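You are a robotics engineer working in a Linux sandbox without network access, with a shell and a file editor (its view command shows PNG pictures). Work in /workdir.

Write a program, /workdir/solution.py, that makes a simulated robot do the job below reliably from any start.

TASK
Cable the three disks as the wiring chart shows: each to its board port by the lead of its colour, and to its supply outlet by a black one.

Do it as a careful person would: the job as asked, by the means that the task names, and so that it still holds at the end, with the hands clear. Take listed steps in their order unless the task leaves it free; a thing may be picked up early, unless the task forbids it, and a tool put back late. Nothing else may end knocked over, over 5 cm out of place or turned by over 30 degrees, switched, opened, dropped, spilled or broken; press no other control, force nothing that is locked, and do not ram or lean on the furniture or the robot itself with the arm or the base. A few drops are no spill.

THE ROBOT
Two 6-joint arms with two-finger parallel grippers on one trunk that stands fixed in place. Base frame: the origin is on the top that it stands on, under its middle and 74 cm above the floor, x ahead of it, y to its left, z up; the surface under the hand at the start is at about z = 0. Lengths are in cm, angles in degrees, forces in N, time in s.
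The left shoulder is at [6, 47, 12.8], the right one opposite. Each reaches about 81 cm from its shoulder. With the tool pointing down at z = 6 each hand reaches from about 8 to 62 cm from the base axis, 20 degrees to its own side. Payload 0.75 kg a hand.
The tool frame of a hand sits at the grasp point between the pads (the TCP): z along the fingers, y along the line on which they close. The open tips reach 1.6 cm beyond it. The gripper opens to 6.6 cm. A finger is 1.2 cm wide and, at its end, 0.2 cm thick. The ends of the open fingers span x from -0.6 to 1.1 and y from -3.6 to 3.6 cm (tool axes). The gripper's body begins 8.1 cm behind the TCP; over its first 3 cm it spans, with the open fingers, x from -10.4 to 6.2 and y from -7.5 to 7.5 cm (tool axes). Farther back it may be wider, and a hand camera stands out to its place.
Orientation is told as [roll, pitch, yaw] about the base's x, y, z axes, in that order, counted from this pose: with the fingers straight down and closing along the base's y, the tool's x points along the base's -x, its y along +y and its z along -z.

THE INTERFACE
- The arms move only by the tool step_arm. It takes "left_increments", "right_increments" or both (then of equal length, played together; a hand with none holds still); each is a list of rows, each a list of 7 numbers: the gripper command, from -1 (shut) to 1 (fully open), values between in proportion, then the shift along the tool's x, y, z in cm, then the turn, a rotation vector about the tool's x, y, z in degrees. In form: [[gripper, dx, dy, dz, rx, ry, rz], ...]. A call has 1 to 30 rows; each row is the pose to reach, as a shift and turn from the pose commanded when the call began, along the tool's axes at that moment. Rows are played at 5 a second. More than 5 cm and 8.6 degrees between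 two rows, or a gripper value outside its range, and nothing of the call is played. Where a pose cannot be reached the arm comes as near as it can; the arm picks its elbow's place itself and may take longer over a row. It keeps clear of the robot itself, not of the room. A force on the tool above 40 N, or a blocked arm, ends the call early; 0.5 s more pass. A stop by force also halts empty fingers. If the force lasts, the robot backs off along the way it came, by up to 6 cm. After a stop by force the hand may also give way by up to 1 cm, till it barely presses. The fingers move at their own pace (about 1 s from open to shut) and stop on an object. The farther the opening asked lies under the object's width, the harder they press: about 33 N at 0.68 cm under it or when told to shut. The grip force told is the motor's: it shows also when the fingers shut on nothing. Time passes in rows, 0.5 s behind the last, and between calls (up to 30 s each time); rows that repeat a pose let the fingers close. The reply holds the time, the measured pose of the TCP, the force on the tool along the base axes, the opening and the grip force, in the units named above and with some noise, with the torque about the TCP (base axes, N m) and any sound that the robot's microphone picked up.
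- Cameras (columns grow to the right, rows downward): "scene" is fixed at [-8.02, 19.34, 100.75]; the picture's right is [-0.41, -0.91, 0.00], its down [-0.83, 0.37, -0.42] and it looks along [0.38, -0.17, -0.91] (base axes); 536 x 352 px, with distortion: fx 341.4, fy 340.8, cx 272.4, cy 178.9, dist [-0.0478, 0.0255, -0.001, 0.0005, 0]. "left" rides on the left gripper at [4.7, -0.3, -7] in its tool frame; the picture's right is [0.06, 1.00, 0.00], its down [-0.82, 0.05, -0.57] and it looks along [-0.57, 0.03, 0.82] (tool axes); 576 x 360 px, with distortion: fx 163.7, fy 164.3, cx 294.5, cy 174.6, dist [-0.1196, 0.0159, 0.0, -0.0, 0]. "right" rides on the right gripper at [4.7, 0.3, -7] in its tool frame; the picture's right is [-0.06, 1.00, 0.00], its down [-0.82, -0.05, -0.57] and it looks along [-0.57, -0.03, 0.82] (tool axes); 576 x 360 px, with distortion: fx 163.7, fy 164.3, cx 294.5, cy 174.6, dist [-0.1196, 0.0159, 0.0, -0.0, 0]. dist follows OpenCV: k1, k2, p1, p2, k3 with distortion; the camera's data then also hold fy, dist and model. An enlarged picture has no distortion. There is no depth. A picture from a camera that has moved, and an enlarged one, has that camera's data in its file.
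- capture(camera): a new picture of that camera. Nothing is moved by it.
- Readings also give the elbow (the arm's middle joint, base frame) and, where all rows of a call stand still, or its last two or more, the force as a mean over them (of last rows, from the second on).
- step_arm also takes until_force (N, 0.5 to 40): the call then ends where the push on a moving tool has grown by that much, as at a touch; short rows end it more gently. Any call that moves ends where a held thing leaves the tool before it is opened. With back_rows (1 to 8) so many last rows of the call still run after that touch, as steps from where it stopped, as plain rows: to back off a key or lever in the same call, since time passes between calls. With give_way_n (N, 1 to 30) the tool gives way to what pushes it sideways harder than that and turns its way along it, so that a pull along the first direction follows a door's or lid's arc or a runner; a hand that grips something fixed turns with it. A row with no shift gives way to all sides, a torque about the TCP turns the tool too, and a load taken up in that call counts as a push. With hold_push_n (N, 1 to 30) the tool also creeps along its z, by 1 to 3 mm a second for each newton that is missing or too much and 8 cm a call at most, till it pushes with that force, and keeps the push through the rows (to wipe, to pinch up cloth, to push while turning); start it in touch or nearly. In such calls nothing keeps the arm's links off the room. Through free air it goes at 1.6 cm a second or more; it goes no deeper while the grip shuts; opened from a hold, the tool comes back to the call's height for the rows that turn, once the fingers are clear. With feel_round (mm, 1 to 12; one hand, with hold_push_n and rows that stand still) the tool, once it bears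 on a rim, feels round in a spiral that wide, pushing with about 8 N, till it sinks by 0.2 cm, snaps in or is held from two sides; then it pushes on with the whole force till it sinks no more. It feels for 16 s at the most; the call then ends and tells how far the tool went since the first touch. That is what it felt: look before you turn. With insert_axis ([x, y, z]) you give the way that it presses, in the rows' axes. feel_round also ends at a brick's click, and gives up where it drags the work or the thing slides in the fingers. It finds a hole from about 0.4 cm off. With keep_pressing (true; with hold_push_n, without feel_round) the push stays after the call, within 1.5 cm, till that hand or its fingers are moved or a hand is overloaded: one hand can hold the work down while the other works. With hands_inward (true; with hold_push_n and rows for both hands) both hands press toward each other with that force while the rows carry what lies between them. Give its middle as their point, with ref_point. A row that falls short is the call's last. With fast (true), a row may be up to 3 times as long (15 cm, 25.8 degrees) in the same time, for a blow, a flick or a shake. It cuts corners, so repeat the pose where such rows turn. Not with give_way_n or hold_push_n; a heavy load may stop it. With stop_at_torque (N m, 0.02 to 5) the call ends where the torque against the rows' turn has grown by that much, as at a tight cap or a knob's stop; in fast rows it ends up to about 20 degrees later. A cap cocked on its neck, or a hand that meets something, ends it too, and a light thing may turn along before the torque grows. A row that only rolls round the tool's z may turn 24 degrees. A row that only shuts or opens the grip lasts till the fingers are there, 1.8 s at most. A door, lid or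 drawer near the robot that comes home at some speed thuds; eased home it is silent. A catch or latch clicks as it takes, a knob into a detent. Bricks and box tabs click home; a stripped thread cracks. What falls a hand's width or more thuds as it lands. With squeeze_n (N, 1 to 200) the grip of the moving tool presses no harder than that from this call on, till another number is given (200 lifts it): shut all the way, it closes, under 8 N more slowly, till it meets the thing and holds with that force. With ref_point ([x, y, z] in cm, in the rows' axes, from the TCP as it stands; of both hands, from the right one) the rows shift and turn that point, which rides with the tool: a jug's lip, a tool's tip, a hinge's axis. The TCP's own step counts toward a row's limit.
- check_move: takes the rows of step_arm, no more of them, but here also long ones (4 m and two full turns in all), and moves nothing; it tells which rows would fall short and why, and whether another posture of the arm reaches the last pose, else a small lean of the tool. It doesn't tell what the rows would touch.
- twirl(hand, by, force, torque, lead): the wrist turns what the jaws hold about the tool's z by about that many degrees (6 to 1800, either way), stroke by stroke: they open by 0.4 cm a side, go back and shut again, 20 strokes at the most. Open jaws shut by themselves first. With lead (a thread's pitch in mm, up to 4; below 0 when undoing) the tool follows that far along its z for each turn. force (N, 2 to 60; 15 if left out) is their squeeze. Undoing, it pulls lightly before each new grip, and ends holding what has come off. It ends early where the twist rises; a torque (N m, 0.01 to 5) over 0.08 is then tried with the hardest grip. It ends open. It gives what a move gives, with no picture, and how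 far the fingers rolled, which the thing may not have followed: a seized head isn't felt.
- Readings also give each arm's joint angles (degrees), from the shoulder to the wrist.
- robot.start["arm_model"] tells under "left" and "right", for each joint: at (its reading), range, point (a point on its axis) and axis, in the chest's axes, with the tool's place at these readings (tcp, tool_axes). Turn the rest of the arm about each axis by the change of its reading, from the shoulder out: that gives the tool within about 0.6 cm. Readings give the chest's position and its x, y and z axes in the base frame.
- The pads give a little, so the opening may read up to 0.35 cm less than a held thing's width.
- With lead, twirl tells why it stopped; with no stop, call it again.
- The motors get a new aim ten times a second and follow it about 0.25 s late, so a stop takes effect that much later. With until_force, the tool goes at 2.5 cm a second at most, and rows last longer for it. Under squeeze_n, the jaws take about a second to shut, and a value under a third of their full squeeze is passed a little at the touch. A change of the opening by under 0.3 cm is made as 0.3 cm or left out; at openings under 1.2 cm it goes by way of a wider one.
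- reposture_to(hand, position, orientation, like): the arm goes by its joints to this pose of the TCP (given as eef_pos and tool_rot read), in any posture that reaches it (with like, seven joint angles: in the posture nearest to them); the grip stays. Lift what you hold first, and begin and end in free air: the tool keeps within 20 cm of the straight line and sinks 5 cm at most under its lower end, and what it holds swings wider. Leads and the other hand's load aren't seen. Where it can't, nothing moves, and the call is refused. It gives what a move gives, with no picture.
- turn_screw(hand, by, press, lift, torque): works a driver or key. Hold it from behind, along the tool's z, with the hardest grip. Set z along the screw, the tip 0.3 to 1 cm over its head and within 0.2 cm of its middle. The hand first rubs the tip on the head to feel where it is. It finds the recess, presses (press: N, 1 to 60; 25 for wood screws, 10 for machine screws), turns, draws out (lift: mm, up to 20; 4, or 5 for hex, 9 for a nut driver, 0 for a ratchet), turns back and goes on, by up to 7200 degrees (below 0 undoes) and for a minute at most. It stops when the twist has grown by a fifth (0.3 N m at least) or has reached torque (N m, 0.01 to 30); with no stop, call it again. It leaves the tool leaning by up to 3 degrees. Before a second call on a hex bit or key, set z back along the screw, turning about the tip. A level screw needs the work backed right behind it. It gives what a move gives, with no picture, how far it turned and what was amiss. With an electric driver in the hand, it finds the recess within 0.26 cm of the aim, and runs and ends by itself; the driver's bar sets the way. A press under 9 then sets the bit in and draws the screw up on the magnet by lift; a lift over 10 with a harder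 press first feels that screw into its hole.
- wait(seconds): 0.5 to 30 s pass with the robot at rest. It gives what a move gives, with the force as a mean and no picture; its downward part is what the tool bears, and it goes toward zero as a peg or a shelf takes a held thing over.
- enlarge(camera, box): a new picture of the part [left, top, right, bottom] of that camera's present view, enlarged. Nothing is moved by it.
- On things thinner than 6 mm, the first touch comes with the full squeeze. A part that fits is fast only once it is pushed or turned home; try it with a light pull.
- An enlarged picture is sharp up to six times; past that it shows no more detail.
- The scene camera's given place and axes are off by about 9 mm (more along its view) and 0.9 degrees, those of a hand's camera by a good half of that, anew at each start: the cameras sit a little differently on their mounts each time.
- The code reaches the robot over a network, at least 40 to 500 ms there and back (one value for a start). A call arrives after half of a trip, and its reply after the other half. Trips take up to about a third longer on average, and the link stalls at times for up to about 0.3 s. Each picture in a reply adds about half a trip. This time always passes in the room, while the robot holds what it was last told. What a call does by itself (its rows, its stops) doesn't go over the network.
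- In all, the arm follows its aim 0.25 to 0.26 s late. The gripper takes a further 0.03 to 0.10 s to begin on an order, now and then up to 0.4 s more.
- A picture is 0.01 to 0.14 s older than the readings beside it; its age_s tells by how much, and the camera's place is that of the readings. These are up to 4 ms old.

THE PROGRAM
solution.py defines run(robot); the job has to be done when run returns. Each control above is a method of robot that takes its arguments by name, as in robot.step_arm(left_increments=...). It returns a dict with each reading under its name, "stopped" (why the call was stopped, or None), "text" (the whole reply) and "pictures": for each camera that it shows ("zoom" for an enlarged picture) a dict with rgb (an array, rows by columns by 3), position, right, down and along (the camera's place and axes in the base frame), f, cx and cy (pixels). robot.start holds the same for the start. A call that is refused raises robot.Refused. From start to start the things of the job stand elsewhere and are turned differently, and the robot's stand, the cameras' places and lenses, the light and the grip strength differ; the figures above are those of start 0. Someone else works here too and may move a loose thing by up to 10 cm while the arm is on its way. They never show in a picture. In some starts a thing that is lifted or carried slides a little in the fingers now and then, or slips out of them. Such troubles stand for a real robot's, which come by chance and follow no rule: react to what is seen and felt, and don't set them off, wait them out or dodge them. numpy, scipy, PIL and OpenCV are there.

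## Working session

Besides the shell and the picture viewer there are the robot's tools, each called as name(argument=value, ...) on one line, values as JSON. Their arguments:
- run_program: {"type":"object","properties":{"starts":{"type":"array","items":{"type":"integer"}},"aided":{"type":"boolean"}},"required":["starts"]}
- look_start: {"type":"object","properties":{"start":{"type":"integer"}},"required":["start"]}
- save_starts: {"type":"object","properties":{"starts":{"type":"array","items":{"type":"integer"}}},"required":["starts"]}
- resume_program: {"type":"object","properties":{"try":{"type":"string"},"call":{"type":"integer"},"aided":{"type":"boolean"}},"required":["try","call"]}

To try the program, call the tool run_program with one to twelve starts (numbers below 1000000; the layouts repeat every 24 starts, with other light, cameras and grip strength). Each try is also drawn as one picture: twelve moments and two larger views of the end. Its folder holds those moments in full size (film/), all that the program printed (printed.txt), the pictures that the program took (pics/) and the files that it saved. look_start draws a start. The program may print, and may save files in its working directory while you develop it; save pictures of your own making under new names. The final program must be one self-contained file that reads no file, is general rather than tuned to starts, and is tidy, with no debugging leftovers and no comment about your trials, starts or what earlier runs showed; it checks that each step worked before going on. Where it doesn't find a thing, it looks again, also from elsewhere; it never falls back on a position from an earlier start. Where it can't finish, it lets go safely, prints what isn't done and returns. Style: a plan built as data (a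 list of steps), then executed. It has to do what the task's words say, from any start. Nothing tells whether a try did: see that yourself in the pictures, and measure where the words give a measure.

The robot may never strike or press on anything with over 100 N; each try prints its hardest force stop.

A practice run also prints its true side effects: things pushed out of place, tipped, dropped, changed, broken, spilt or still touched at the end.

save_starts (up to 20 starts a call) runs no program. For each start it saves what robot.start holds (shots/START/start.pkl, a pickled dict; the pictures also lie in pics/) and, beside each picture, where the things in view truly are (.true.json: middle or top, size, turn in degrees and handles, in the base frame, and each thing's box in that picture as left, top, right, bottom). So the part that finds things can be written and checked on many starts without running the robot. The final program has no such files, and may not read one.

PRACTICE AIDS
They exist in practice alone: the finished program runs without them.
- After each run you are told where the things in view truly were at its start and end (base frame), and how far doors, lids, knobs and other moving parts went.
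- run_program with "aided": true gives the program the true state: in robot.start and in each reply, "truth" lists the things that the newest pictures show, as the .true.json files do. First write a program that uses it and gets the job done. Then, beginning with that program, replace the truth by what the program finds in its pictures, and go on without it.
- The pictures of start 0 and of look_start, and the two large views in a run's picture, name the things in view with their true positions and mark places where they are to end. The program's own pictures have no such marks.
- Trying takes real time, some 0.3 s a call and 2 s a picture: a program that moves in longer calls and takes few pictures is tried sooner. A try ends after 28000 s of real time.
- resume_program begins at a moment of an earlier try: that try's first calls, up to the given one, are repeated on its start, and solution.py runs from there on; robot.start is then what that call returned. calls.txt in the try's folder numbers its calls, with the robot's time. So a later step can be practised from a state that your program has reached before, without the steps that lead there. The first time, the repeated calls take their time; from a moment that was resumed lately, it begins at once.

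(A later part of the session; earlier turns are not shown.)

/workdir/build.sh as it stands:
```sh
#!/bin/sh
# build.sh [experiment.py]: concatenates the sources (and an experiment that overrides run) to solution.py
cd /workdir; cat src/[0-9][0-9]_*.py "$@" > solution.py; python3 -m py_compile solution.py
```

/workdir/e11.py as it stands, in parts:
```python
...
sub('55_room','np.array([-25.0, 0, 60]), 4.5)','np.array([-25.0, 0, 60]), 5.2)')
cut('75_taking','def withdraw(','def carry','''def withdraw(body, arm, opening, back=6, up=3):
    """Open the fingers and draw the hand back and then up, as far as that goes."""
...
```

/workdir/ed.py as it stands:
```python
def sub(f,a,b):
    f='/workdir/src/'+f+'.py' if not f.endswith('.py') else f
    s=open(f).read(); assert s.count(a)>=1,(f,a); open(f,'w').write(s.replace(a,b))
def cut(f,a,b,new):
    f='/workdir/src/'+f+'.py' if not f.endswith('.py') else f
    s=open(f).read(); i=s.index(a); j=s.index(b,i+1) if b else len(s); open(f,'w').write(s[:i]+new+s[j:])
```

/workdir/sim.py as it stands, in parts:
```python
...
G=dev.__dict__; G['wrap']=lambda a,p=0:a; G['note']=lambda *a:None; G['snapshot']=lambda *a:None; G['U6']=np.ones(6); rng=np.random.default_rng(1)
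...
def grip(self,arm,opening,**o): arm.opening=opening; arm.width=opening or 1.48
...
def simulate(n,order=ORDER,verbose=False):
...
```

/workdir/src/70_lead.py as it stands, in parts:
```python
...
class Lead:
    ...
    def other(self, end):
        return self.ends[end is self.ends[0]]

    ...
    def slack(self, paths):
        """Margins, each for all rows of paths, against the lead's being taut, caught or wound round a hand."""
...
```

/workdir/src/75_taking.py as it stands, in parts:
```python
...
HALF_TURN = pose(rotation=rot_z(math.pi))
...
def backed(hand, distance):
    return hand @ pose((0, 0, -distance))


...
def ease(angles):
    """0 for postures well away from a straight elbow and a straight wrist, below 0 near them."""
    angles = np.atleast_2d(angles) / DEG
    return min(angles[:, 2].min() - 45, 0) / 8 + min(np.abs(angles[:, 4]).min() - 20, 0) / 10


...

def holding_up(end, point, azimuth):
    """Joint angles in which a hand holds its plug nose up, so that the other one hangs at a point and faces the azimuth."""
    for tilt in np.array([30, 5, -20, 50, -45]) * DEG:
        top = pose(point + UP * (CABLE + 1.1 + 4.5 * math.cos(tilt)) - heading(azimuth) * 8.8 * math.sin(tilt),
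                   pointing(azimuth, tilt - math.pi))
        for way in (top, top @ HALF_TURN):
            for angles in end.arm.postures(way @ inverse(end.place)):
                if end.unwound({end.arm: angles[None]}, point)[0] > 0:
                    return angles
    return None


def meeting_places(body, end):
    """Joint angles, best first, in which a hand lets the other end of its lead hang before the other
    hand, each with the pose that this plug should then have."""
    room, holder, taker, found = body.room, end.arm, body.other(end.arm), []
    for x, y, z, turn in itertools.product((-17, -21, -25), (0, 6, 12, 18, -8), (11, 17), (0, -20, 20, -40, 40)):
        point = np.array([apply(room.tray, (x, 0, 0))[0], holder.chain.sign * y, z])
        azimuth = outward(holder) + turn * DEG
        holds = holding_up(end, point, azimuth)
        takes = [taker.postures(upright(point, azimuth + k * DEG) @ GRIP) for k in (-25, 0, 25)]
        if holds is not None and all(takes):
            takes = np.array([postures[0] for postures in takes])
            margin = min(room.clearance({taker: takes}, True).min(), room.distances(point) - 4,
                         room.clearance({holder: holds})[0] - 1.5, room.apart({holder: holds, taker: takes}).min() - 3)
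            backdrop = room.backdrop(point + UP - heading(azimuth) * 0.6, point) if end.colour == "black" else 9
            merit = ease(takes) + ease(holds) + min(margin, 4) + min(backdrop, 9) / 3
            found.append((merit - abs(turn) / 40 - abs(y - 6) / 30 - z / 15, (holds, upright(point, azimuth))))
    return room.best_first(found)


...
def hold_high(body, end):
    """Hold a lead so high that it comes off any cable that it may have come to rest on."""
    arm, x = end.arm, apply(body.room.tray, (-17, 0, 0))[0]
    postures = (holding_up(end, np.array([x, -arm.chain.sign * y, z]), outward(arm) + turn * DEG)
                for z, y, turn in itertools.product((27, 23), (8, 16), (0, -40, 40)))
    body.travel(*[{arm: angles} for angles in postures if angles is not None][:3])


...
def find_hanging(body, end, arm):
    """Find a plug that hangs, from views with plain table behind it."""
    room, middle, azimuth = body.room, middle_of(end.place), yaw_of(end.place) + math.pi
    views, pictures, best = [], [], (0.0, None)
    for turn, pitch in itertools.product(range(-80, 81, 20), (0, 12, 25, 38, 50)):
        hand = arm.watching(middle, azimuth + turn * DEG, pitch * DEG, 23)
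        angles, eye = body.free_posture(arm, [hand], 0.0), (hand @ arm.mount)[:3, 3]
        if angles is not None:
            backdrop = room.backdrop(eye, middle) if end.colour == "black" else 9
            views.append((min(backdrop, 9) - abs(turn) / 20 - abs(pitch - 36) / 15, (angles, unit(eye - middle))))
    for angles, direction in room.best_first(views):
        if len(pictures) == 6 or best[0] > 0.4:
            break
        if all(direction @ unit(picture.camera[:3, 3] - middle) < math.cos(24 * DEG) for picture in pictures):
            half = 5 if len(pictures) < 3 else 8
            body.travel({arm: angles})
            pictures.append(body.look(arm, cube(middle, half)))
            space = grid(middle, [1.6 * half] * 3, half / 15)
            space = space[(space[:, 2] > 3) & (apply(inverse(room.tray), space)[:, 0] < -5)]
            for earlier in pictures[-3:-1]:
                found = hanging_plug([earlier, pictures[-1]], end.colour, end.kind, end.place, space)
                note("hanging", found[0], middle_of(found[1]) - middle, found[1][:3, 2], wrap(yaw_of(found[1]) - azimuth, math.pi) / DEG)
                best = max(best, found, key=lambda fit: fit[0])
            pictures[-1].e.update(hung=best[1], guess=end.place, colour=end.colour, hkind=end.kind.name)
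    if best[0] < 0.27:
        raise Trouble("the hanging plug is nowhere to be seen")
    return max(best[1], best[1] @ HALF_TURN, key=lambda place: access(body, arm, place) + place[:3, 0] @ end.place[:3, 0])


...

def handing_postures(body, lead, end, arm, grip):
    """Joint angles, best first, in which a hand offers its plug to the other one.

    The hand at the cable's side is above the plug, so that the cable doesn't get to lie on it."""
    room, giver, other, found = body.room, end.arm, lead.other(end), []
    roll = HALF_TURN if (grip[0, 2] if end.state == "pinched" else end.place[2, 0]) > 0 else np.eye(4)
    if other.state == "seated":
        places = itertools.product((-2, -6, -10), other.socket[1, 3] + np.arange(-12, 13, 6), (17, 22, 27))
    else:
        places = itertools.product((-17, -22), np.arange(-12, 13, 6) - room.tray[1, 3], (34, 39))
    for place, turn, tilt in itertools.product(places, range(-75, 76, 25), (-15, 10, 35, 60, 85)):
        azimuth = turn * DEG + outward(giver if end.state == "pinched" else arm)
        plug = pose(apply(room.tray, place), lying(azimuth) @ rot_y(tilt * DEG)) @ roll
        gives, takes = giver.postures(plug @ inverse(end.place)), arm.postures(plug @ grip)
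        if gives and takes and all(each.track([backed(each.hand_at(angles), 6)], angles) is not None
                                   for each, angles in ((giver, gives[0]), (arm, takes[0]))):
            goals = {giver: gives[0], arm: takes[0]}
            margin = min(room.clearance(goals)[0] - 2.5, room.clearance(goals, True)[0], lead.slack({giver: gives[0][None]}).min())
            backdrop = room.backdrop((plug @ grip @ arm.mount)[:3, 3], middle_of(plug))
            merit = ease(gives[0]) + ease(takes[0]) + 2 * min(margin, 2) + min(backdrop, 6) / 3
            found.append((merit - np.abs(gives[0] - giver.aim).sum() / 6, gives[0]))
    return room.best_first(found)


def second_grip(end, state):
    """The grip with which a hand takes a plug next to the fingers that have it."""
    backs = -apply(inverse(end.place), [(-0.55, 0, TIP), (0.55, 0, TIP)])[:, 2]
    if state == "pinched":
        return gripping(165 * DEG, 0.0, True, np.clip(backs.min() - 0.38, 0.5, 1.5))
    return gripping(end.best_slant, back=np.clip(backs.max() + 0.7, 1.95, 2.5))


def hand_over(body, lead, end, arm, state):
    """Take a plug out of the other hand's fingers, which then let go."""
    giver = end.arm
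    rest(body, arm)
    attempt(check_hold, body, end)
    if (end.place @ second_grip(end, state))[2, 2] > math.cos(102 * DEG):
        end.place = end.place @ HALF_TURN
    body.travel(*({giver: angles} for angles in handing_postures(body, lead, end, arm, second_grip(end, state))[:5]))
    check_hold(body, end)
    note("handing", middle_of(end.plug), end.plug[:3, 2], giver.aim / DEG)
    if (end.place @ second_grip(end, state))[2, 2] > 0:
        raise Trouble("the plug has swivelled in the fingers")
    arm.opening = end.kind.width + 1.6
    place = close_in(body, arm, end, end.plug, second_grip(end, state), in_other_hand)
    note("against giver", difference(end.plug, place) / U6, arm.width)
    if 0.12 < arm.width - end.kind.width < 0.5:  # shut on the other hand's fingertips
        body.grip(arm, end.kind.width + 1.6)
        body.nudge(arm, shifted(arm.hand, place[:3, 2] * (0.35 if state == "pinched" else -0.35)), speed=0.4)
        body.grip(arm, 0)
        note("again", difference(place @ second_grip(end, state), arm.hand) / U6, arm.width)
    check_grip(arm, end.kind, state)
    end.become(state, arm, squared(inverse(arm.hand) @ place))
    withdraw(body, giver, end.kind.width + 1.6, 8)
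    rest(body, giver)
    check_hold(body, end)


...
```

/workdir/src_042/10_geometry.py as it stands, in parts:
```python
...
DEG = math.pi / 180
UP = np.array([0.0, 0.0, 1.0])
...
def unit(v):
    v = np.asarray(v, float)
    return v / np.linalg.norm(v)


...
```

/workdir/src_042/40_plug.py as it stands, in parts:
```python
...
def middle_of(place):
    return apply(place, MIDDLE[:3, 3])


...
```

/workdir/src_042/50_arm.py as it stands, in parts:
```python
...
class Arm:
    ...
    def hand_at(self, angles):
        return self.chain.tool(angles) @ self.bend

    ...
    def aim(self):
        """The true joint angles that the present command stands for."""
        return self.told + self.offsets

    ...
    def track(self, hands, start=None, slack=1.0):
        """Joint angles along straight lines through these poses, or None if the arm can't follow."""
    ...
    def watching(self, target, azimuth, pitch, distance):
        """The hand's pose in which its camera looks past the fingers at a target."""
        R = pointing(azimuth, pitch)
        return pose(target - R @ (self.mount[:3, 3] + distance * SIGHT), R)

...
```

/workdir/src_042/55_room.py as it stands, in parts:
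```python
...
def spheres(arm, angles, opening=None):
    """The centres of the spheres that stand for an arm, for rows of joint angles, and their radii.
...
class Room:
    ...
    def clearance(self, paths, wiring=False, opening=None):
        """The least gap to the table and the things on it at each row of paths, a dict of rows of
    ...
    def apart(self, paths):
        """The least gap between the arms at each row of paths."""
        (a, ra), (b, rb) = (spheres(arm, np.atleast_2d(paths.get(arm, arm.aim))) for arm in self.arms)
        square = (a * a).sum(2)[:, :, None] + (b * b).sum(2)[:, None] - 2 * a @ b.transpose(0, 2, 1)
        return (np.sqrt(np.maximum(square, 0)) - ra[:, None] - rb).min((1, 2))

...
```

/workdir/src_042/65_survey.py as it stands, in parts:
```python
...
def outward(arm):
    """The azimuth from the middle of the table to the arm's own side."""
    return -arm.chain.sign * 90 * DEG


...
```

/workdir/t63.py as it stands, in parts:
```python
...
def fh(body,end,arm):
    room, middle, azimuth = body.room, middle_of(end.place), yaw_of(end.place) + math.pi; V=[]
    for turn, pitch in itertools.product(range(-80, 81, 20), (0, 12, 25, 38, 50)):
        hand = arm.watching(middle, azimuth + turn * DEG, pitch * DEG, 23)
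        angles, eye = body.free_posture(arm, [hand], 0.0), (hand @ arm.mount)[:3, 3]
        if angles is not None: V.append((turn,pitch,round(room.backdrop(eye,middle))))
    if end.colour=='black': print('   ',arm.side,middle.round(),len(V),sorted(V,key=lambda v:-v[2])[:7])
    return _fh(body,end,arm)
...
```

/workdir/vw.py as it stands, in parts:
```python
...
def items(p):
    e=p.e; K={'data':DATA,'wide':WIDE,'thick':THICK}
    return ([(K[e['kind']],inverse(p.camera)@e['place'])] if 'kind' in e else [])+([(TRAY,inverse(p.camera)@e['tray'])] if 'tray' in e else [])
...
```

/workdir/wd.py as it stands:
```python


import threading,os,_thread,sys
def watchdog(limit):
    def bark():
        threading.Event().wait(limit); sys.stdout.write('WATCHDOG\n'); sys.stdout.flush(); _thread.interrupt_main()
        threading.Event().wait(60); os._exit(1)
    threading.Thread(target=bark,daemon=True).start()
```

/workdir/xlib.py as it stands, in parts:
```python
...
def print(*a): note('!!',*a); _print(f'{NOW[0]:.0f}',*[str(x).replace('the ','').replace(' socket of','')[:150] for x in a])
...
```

```bash
cd /workdir && export OMP_NUM_THREADS=1; python3 - <<'E'
from ed import *
sub('75_taking','''    for turn, pitch in itertools.product(range(-80, 81, 20), (0, 12, 25, 38, 50)):
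        hand = arm.watching(middle, azimuth + turn * DEG, pitch * DEG, 23)''','''    for turn, pitch, distance in itertools.product(range(-80, 81, 20), (12, 25, 38, 50), (23, 28)):
        hand = arm.watching(middle, azimuth + turn * DEG, pitch * DEG, distance)''')
sub('75_taking','''            views.append((min(backdrop, 9) - abs(turn) / 20 - abs(pitch - 36) / 15, (angles, unit(eye - middle))))''',
'''            merit = min(backdrop, 9) - abs(turn) / 20 - abs(pitch - 34) / 9 - distance / 7
            views.append((merit, (angles, unit(eye - middle))))''')
sub('75_taking','''def holding_up(end, point, azimuth):''','''def overturning(arm, angles):
    """By how much more than half a turn a hand must roll to get to these angles, which may drape its cable over it."""
    return max(abs((angles - arm.aim)[3::2].sum()) - math.pi, 0)


def holding_up(end, point, azimuth):''')
sub('75_taking','merit = ease(takes) + ease(holds) + min(margin, 4) + min(backdrop, 9) / 3','merit = ease(takes) + ease(holds) + min(margin, 4) + min(backdrop, 9) / 3 - overturning(holder, holds)')
sub('75_taking','for angles in postures if angles is not None][:3])','for angles in postures if angles is not None and overturning(arm, angles) < 1][:3])')
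sub('75_taking','''        if gives and takes and all(each.track([backed(each.hand_at(angles), 6)], angles) is not None
                                   for each, angles in ((giver, gives[0]), (arm, takes[0]))):
            goals = {giver: gives[0], arm: takes[0]}
            margin = min(room.clearance(goals)[0] - 2.5, room.clearance(goals, True)[0], lead.slack({giver: gives[0][None]}).min())
''','''        goals = {giver: gives[0], arm: takes[0]} if gives and takes else {}
        retreats = [each.track([backed(each.hand_at(angles), 6)], angles) for each, angles in goals.items()]
        if goals and all(retreat is not None for retreat in retreats):
            margin = min(room.clearance(goals)[0] - 2.5, room.clearance(goals, True)[0], lead.slack({giver: gives[0][None]}).min(),
                         room.apart({giver: gives[0], arm: retreats[1][-1]})[0])
''')
E
./build.sh wd.py xlib.py; cat > t62.py <<'E'
from sim import *
import sim
G0=G['TABLE_GRIPS']; _ci=G['close_in']
def ci(body,arm,end,place,grip,locate):
    giver=end.arm; r=_ci(body,arm,end,place,grip,locate)
    if giver:
        P={a:a.aim[None] for a in body.arms}; (a,ra),(b,rb)=(spheres(x,x.aim[None]) for x in body.arms); D=np.linalg.norm(a[0][:,None]-b[0][None],axis=2)-ra[:,None]-rb
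        far=np.linalg.norm(a[0]-middle_of(place),axis=1)>4
        print('     HO',end.colour,end.state,round(end.slant/DEG),middle_of(place).round(),'nose',place[:3,2].round(1),'down giver',(giver.hand[:3,:3].T@-UP).round(1),'taker',(arm.hand[:3,:3].T@-UP).round(1),'gap',D[far].min().round(1),'slack',body.room.lead.slack({giver:giver.aim[None]}).min().round(1))
    return r
G['close_in']=ci
for n in eval(sys.argv[1]):
    for g in G0[-4:-1]+G0[5:7]:
        G['TABLE_GRIPS']=(g,); print(g); simulate(n,((2,'data'),(1,'power')),True); sys.stdout.flush()
E
(timeout 280 python3 t62.py "(21,)" > t62a.txt &) ; timeout 280 python3 t62.py "(3,)"; sleep 8; cat t62a.txt
```

```text
(90, False, 1.1)
     HO yellow pinched 90 [31.  6. 26.] nose [-0.   0.5  0.9] down giver [-0.9 -0.  -0.5] taker [-1.   0.  -0.2] gap 3.5 slack 6.3
     HO black pinched 90 [16.  7. 38.] nose [ 0.1 -0.1  1. ] down giver [-1.   0.  -0.1] taker [-0.8  0.  -0.6] gap 3.2 slack 2.0
3 [32.22 -7.33] 6s rows 1219 singular 32
   yel2: pick-l1 take-r0 plug-r0 hand-r1 plug-r1
   bla1: pick-r0 hand-l0 take-r1 plug-l0 plug-r1
(90, True, 1.1)
     HO yellow pinched -90 [30.  6. 26.] nose [0.4 0.3 0.9] down giver [ 0.9  0.  -0.5] taker [-1.   0.  -0.2] gap 3.5 slack 3.9
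     HO black pinched -90 [ 15. -11.  38.] nose [ 0.  -0.1  1. ] down giver [ 1.  -0.  -0.1] taker [-0.8 -0.  -0.6] gap 3.2 slack 2.0
3 [32.22 -7.33] 5s rows 1170 singular 25
   yel2: pick-l1 take-r0 plug-r0 hand-r1 plug-r1
   bla1: pick-r0 hand-l0 take-r1 plug-l0 plug-r1
(112, True, 1.15)
     HO yellow pinched -112 [ 31. -13.  26.] nose [-0.3  0.7  0.6] down giver [ 0.8  0.  -0.5] taker [-1.   0.   0.3] gap 3.1 slack 2.7
     HO black pinched -112 [ 15. -11.  38.] nose [-0.  -0.1  1. ] down giver [ 1.  -0.   0.3] taker [-0.8  0.  -0.6] gap 3.6 slack 2.0
3 [32.22 -7.33] 5s rows 1086 singular 9
   yel2: pick-l1 take-r0 plug-r0 hand-r1 plug-r1
   bla1: pick-r0 hand-l0 take-r1 plug-l0 plug-r1
(90, False, 2.2)
     HO yellow lifted 90 [11.  2. 38.] nose [-0.4 -0.3  0.9] down giver [-0.9  0.   0.5] taker [0.7 0.  0.7] gap 3.2 slack 2.8
     HO yellow pinched -165 [10.  2. 38.] nose [ 0.3 -0.7  0.6] down giver [-0.6  0.   0.8] taker [-1.   0.   0.3] gap 3.0 slack 3.1
     HO black lifted 90 [12.  7. 38.] nose [-0.4  0.3  0.9] down giver [-0.9 -0.   0.5] taker [ 0.7 -0.   0.7] gap 3.1 slack 2.8
     HO black pinched -165 [10.  6. 38.] nose [0.3 0.7 0.6] down giver [-0.6  0.   0.8] taker [-1.   0.   0.3] gap 3.6 slack 2.3
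3 [32.22 -7.33] 8s rows 1427 singular 35
   yel2: pick-l1 hand-r1 hand-l1 take-r0 plug-r0 plug-l1
   bla1: pick-r1 hand-l1 hand-r1 take-l0 plug-l0 plug-r1
(90, True, 2.2)
     HO yellow lifted -90 [11.  2. 38.] nose [-0.4 -0.3  0.9] down giver [ 0.9 -0.   0.5] taker [0.7 0.  0.7] gap 3.2 slack 2.8
     HO yellow pinched -165 [10.  2. 38.] nose [ 0.3 -0.7  0.6] down giver [-0.6 -0.   0.8] taker [-1.  -0.   0.3] gap 3.0 slack 3.1
     HO black lifted -90 [11.  1. 38.] nose [-0.4  0.3  0.9] down giver [ 0.9 -0.   0.5] taker [0.7 0.  0.7] gap 3.1 slack 2.8
     HO black pinched -165 [10.  0. 38.] nose [0.3 0.7 0.6] down giver [-0.6  0.   0.8] taker [-1.  -0.   0.3] gap 3.6 slack 2.2
3 [32.22 -7.33] 7s rows 1492 singular 35
   yel2: pick-l1 hand-r1 hand-l1 take-r0 plug-r0 plug-l1
   bla1: pick-r1 hand-l1 hand-r1 take-l0 plug-l0 plug-r1
(90, False, 1.1)
     HO yellow pinched 90 [24.  7. 26.] nose [0.2 0.5 0.9] down giver [-0.9  0.  -0.5] taker [-1.  -0.  -0.2] gap 3.5 slack 5.0
     HO black pinched 90 [ 9.  6. 37.] nose [ 0.1 -0.1  1. ] down giver [-1.   0.  -0.1] taker [-0.8 -0.  -0.6] gap 3.2 slack 2.0
21 [26.36 -6.31] 6s rows 1230 singular 27
   yel2: pick-l1 take-r0 plug-r0 hand-r1 plug-r1
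   bla1: pick-r0 hand-l0 take-r1 plug-l0 plug-r1
(90, True, 1.1)
     HO yellow pinched -90 [24.  7. 26.] nose [0.4 0.3 0.9] down giver [ 0.9  0.  -0.5] taker [-1.   0.  -0.2] gap 3.5 slack 3.3
     HO black pinched -90 [ 9.  6. 37.] nose [ 0.1 -0.1  1. ] down giver [ 1.   0.  -0.1] taker [-0.8 -0.  -0.6] gap 3.2 slack 2.0
21 [26.36 -6.31] 6s rows 1195 singular 34
   yel2: pick-l1 take-r0 plug-r0 hand-r1 plug-r1
   bla1: pick-r0 hand-l0 take-r1 plug-l0 plug-r1
(112, True, 1.15)
     HO black pinched -112 [ 9.  6. 37.] nose [ 0.1 -0.1  1. ] down giver [1.  0.  0.3] taker [-0.8  0.  -0.6] gap 3.6 slack 2.0
21 [26.36 -6.31] 3s rows 595 singular 7
   yel2: !!there is no way to fit it @plan_lead
   bla1: pick-r0 hand-l0 take-r1 plug-l0 plug-r1
(90, False, 2.2)
     HO yellow lifted 90 [ 9.  6. 38.] nose [-0.2 -0.5  0.9] down giver [-0.9  0.   0.5] taker [ 0.7 -0.   0.7] gap 3.2 slack 2.1
     HO yellow pinched -165 [ 8. 13. 34.] nose [ 0.7 -0.6 -0.3] down giver [-1. -0. -0.] taker [-0.4  0.   0.9] gap 3.0 slack 4.5
     HO black lifted 90 [10. -1. 38.] nose [-0.2  0.5  0.9] down giver [-0.9 -0.   0.5] taker [0.7 0.  0.7] gap 3.1 slack 2.2
     HO black pinched -165 [  3. -13.  34.] nose [ 0.7  0.6 -0.3] down giver [-1.  0.  0.] taker [-0.4 -0.   0.9] gap 3.6 slack 4.5
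21 [26.36 -6.31] 8s rows 1461 singular 37
   yel2: pick-l1 hand-r1 hand-l1 take-r0 plug-r0 plug-l1
   bla1: pick-r1 hand-l1 hand-r1 take-l0 plug-l0 plug-r1
(90, True, 2.2)
     HO yellow lifted -90 [ 9.  6. 38.] nose [-0.2 -0.5  0.9] down giver [ 0.9 -0.   0.5] taker [0.7 0.  0.7] gap 3.2 slack 2.1
     HO yellow pinched -165 [ 8. 13. 34.] nose [ 0.7 -0.6 -0.3] down giver [-1. -0. -0.] taker [-0.4  0.   0.9] gap 3.0 slack 4.5
     HO black lifted -90 [10. -1. 38.] nose [-0.2  0.5  0.9] down giver [0.9 0.  0.5] taker [0.7 0.  0.7] gap 3.1 slack 2.2
     HO black pinched -165 [  3. -13.  34.] nose [ 0.7  0.6 -0.3] down giver [-1.  0. -0.] taker [-0.4 -0.   0.9] gap 3.6 slack 4.5
21 [26.36 -6.31] 10s rows 1546 singular 41
   yel2: pick-l1 hand-r1 hand-l1 take-r0 plug-r0 plug-l1
   bla1: pick-r1 hand-l1 hand-r1 take-l0 plug-l0 plug-r1
```

```bash
cd /workdir && export OMP_NUM_THREADS=1; grep -h handing runs/040_*/notes.txt | sed -E 's/ +/ /g; s/\[ /[/g; s/ \]/]/g' | awk '{print ($5+0>30?"hanging":"seated"), int($8*5+5.5)/5-1}' | sort | uniq -c; python3 - <<'E'
from ed import *
sub('75_taking','''            merit = ease(gives[0]) + ease(takes[0]) + 2 * min(margin, 2) + min(backdrop, 6) / 3
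''','''            merit = ease(gives[0]) + ease(takes[0]) + 2 * min(margin, 2) + min(backdrop, 6) / 3
            merit -= 8 * max((plug @ grip)[2, 2] - 0.2, 0) * (state == "held")
''')
sub('75_taking','def handing_postures(body, lead, end, arm, grip):','def handing_postures(body, lead, end, arm, state):')
sub('75_taking','''    room, giver, other, found = body.room, end.arm, lead.other(end), []
    roll = HALF_TURN if (grip[0, 2] if end.state == "pinched" else''','''    room, giver, other, grip, found = body.room, end.arm, lead.other(end), second_grip(end, state), []
    roll = HALF_TURN if (grip[0, 2] if state == "held" else''')
sub('75_taking','outward(giver if end.state == "pinched" else arm)','outward(giver if state == "held" else arm)')
sub('75_taking','handing_postures(body, lead, end, arm, second_grip(end, state))','handing_postures(body, lead, end, arm, state)')
E
./build.sh wd.py xlib.py; sed -i 's/G0\[-4:-1\]+G0\[5:7\]/G0[-4:-2]/' t62.py; (timeout 100 python3 sim.py "(16,)" v > t62a.txt &) ; timeout 280 python3 t62.py "(3,21)"; sleep 8; cat t62a.txt
```

```text
      3 hanging -0.2
      6 hanging 0.2
     16 hanging 0.6
      3 hanging 0.8
      1 seated -0.2
     16 seated 0.2
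      9 seated 0.6
(90, False, 1.1)
     HO yellow pinched 90 [31.  6. 26.] nose [-0.   0.5  0.9] down giver [-0.9 -0.  -0.5] taker [-1.   0.  -0.2] gap 3.5 slack 6.3
     HO black pinched 90 [15.  1. 38.] nose [ 0.4 -0.3  0.9] down giver [-0.9 -0.  -0.5] taker [-1.   0.  -0.2] gap 3.2 slack 2.8
3 [32.22 -7.33] 6s rows 1197 singular 29
   yel2: pick-l1 take-r0 plug-r0 hand-r1 plug-r1
   bla1: pick-r0 hand-l0 take-r1 plug-l0 plug-r1
(90, True, 1.1)
     HO yellow pinched -90 [30.  6. 26.] nose [0.4 0.3 0.9] down giver [ 0.9  0.  -0.5] taker [-1.   0.  -0.2] gap 3.5 slack 3.9
     HO black pinched -90 [15.  1. 38.] nose [ 0.4 -0.3  0.9] down giver [ 0.9 -0.  -0.5] taker [-1.   0.  -0.2] gap 3.2 slack 2.8
3 [32.22 -7.33] 5s rows 1179 singular 24
   yel2: pick-l1 take-r0 plug-r0 hand-r1 plug-r1
   bla1: pick-r0 hand-l0 take-r1 plug-l0 plug-r1
(90, False, 1.1)
     HO yellow pinched 90 [24.  7. 26.] nose [0.2 0.5 0.9] down giver [-0.9  0.  -0.5] taker [-1.  -0.  -0.2] gap 3.5 slack 5.0
     HO black pinched 90 [ 9.  6. 38.] nose [ 0.4 -0.3  0.9] down giver [-0.9 -0.  -0.5] taker [-1.   0.  -0.2] gap 3.2 slack 2.4
21 [26.36 -6.31] 6s rows 1268 singular 7
   yel2: pick-l1 take-r0 plug-r0 hand-r1 plug-r1
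   bla1: pick-r0 hand-l0 take-r1 plug-l0 plug-r1
(90, True, 1.1)
     HO yellow pinched -90 [24.  7. 26.] nose [0.4 0.3 0.9] down giver [ 0.9  0.  -0.5] taker [-1.   0.  -0.2] gap 3.5 slack 3.3
     HO black pinched -90 [ 9.  6. 38.] nose [ 0.4 -0.3  0.9] down giver [ 0.9  0.  -0.5] taker [-1.   0.  -0.2] gap 3.2 slack 2.4
21 [26.36 -6.31] 7s rows 1244 singular 11
   yel2: pick-l1 take-r0 plug-r0 hand-r1 plug-r1
   bla1: pick-r0 hand-l0 take-r1 plug-l0 plug-r1
16 [ 28.28 -26.6 ] 29s rows 3817 singular 34
   yel2: pick-r1 hand-l1 take-r0 plug-r0 hand-r1 plug-r1
   blu3: pick-l0 take-r1 let_-l0[5s] hand-l1 take-r0 plug-r0 hand-r1 plug-r1
   bla3: pick-r1 hand-l1 take-r0 plug-r0 hand-r1 plug-r1
   bla2: pick-r1 hand-l1 take-r0 plug-r0 hand-r1 plug-r1
   bla1: pick-r1 hand-l1 take-r0 plug-r0 hand-r1 plug-r1
   red1: pick-l1 take-r0 plug-r0 hand-r1 plug-r1
```

```bash
cd /workdir && ./build.sh wd.py xlib.py && rm -rf src_044 && cp -r src src_044 && tail -3 solution.py && grep -n "^CAP" solution.py
```

```text
    try: _run(robot)
    except (Enough,KeyboardInterrupt): print('ENOUGH')
    finally: print('END',clock(),dict(BODY[0].heard)); dump(BODY[0])
2572:CAP=2400
```

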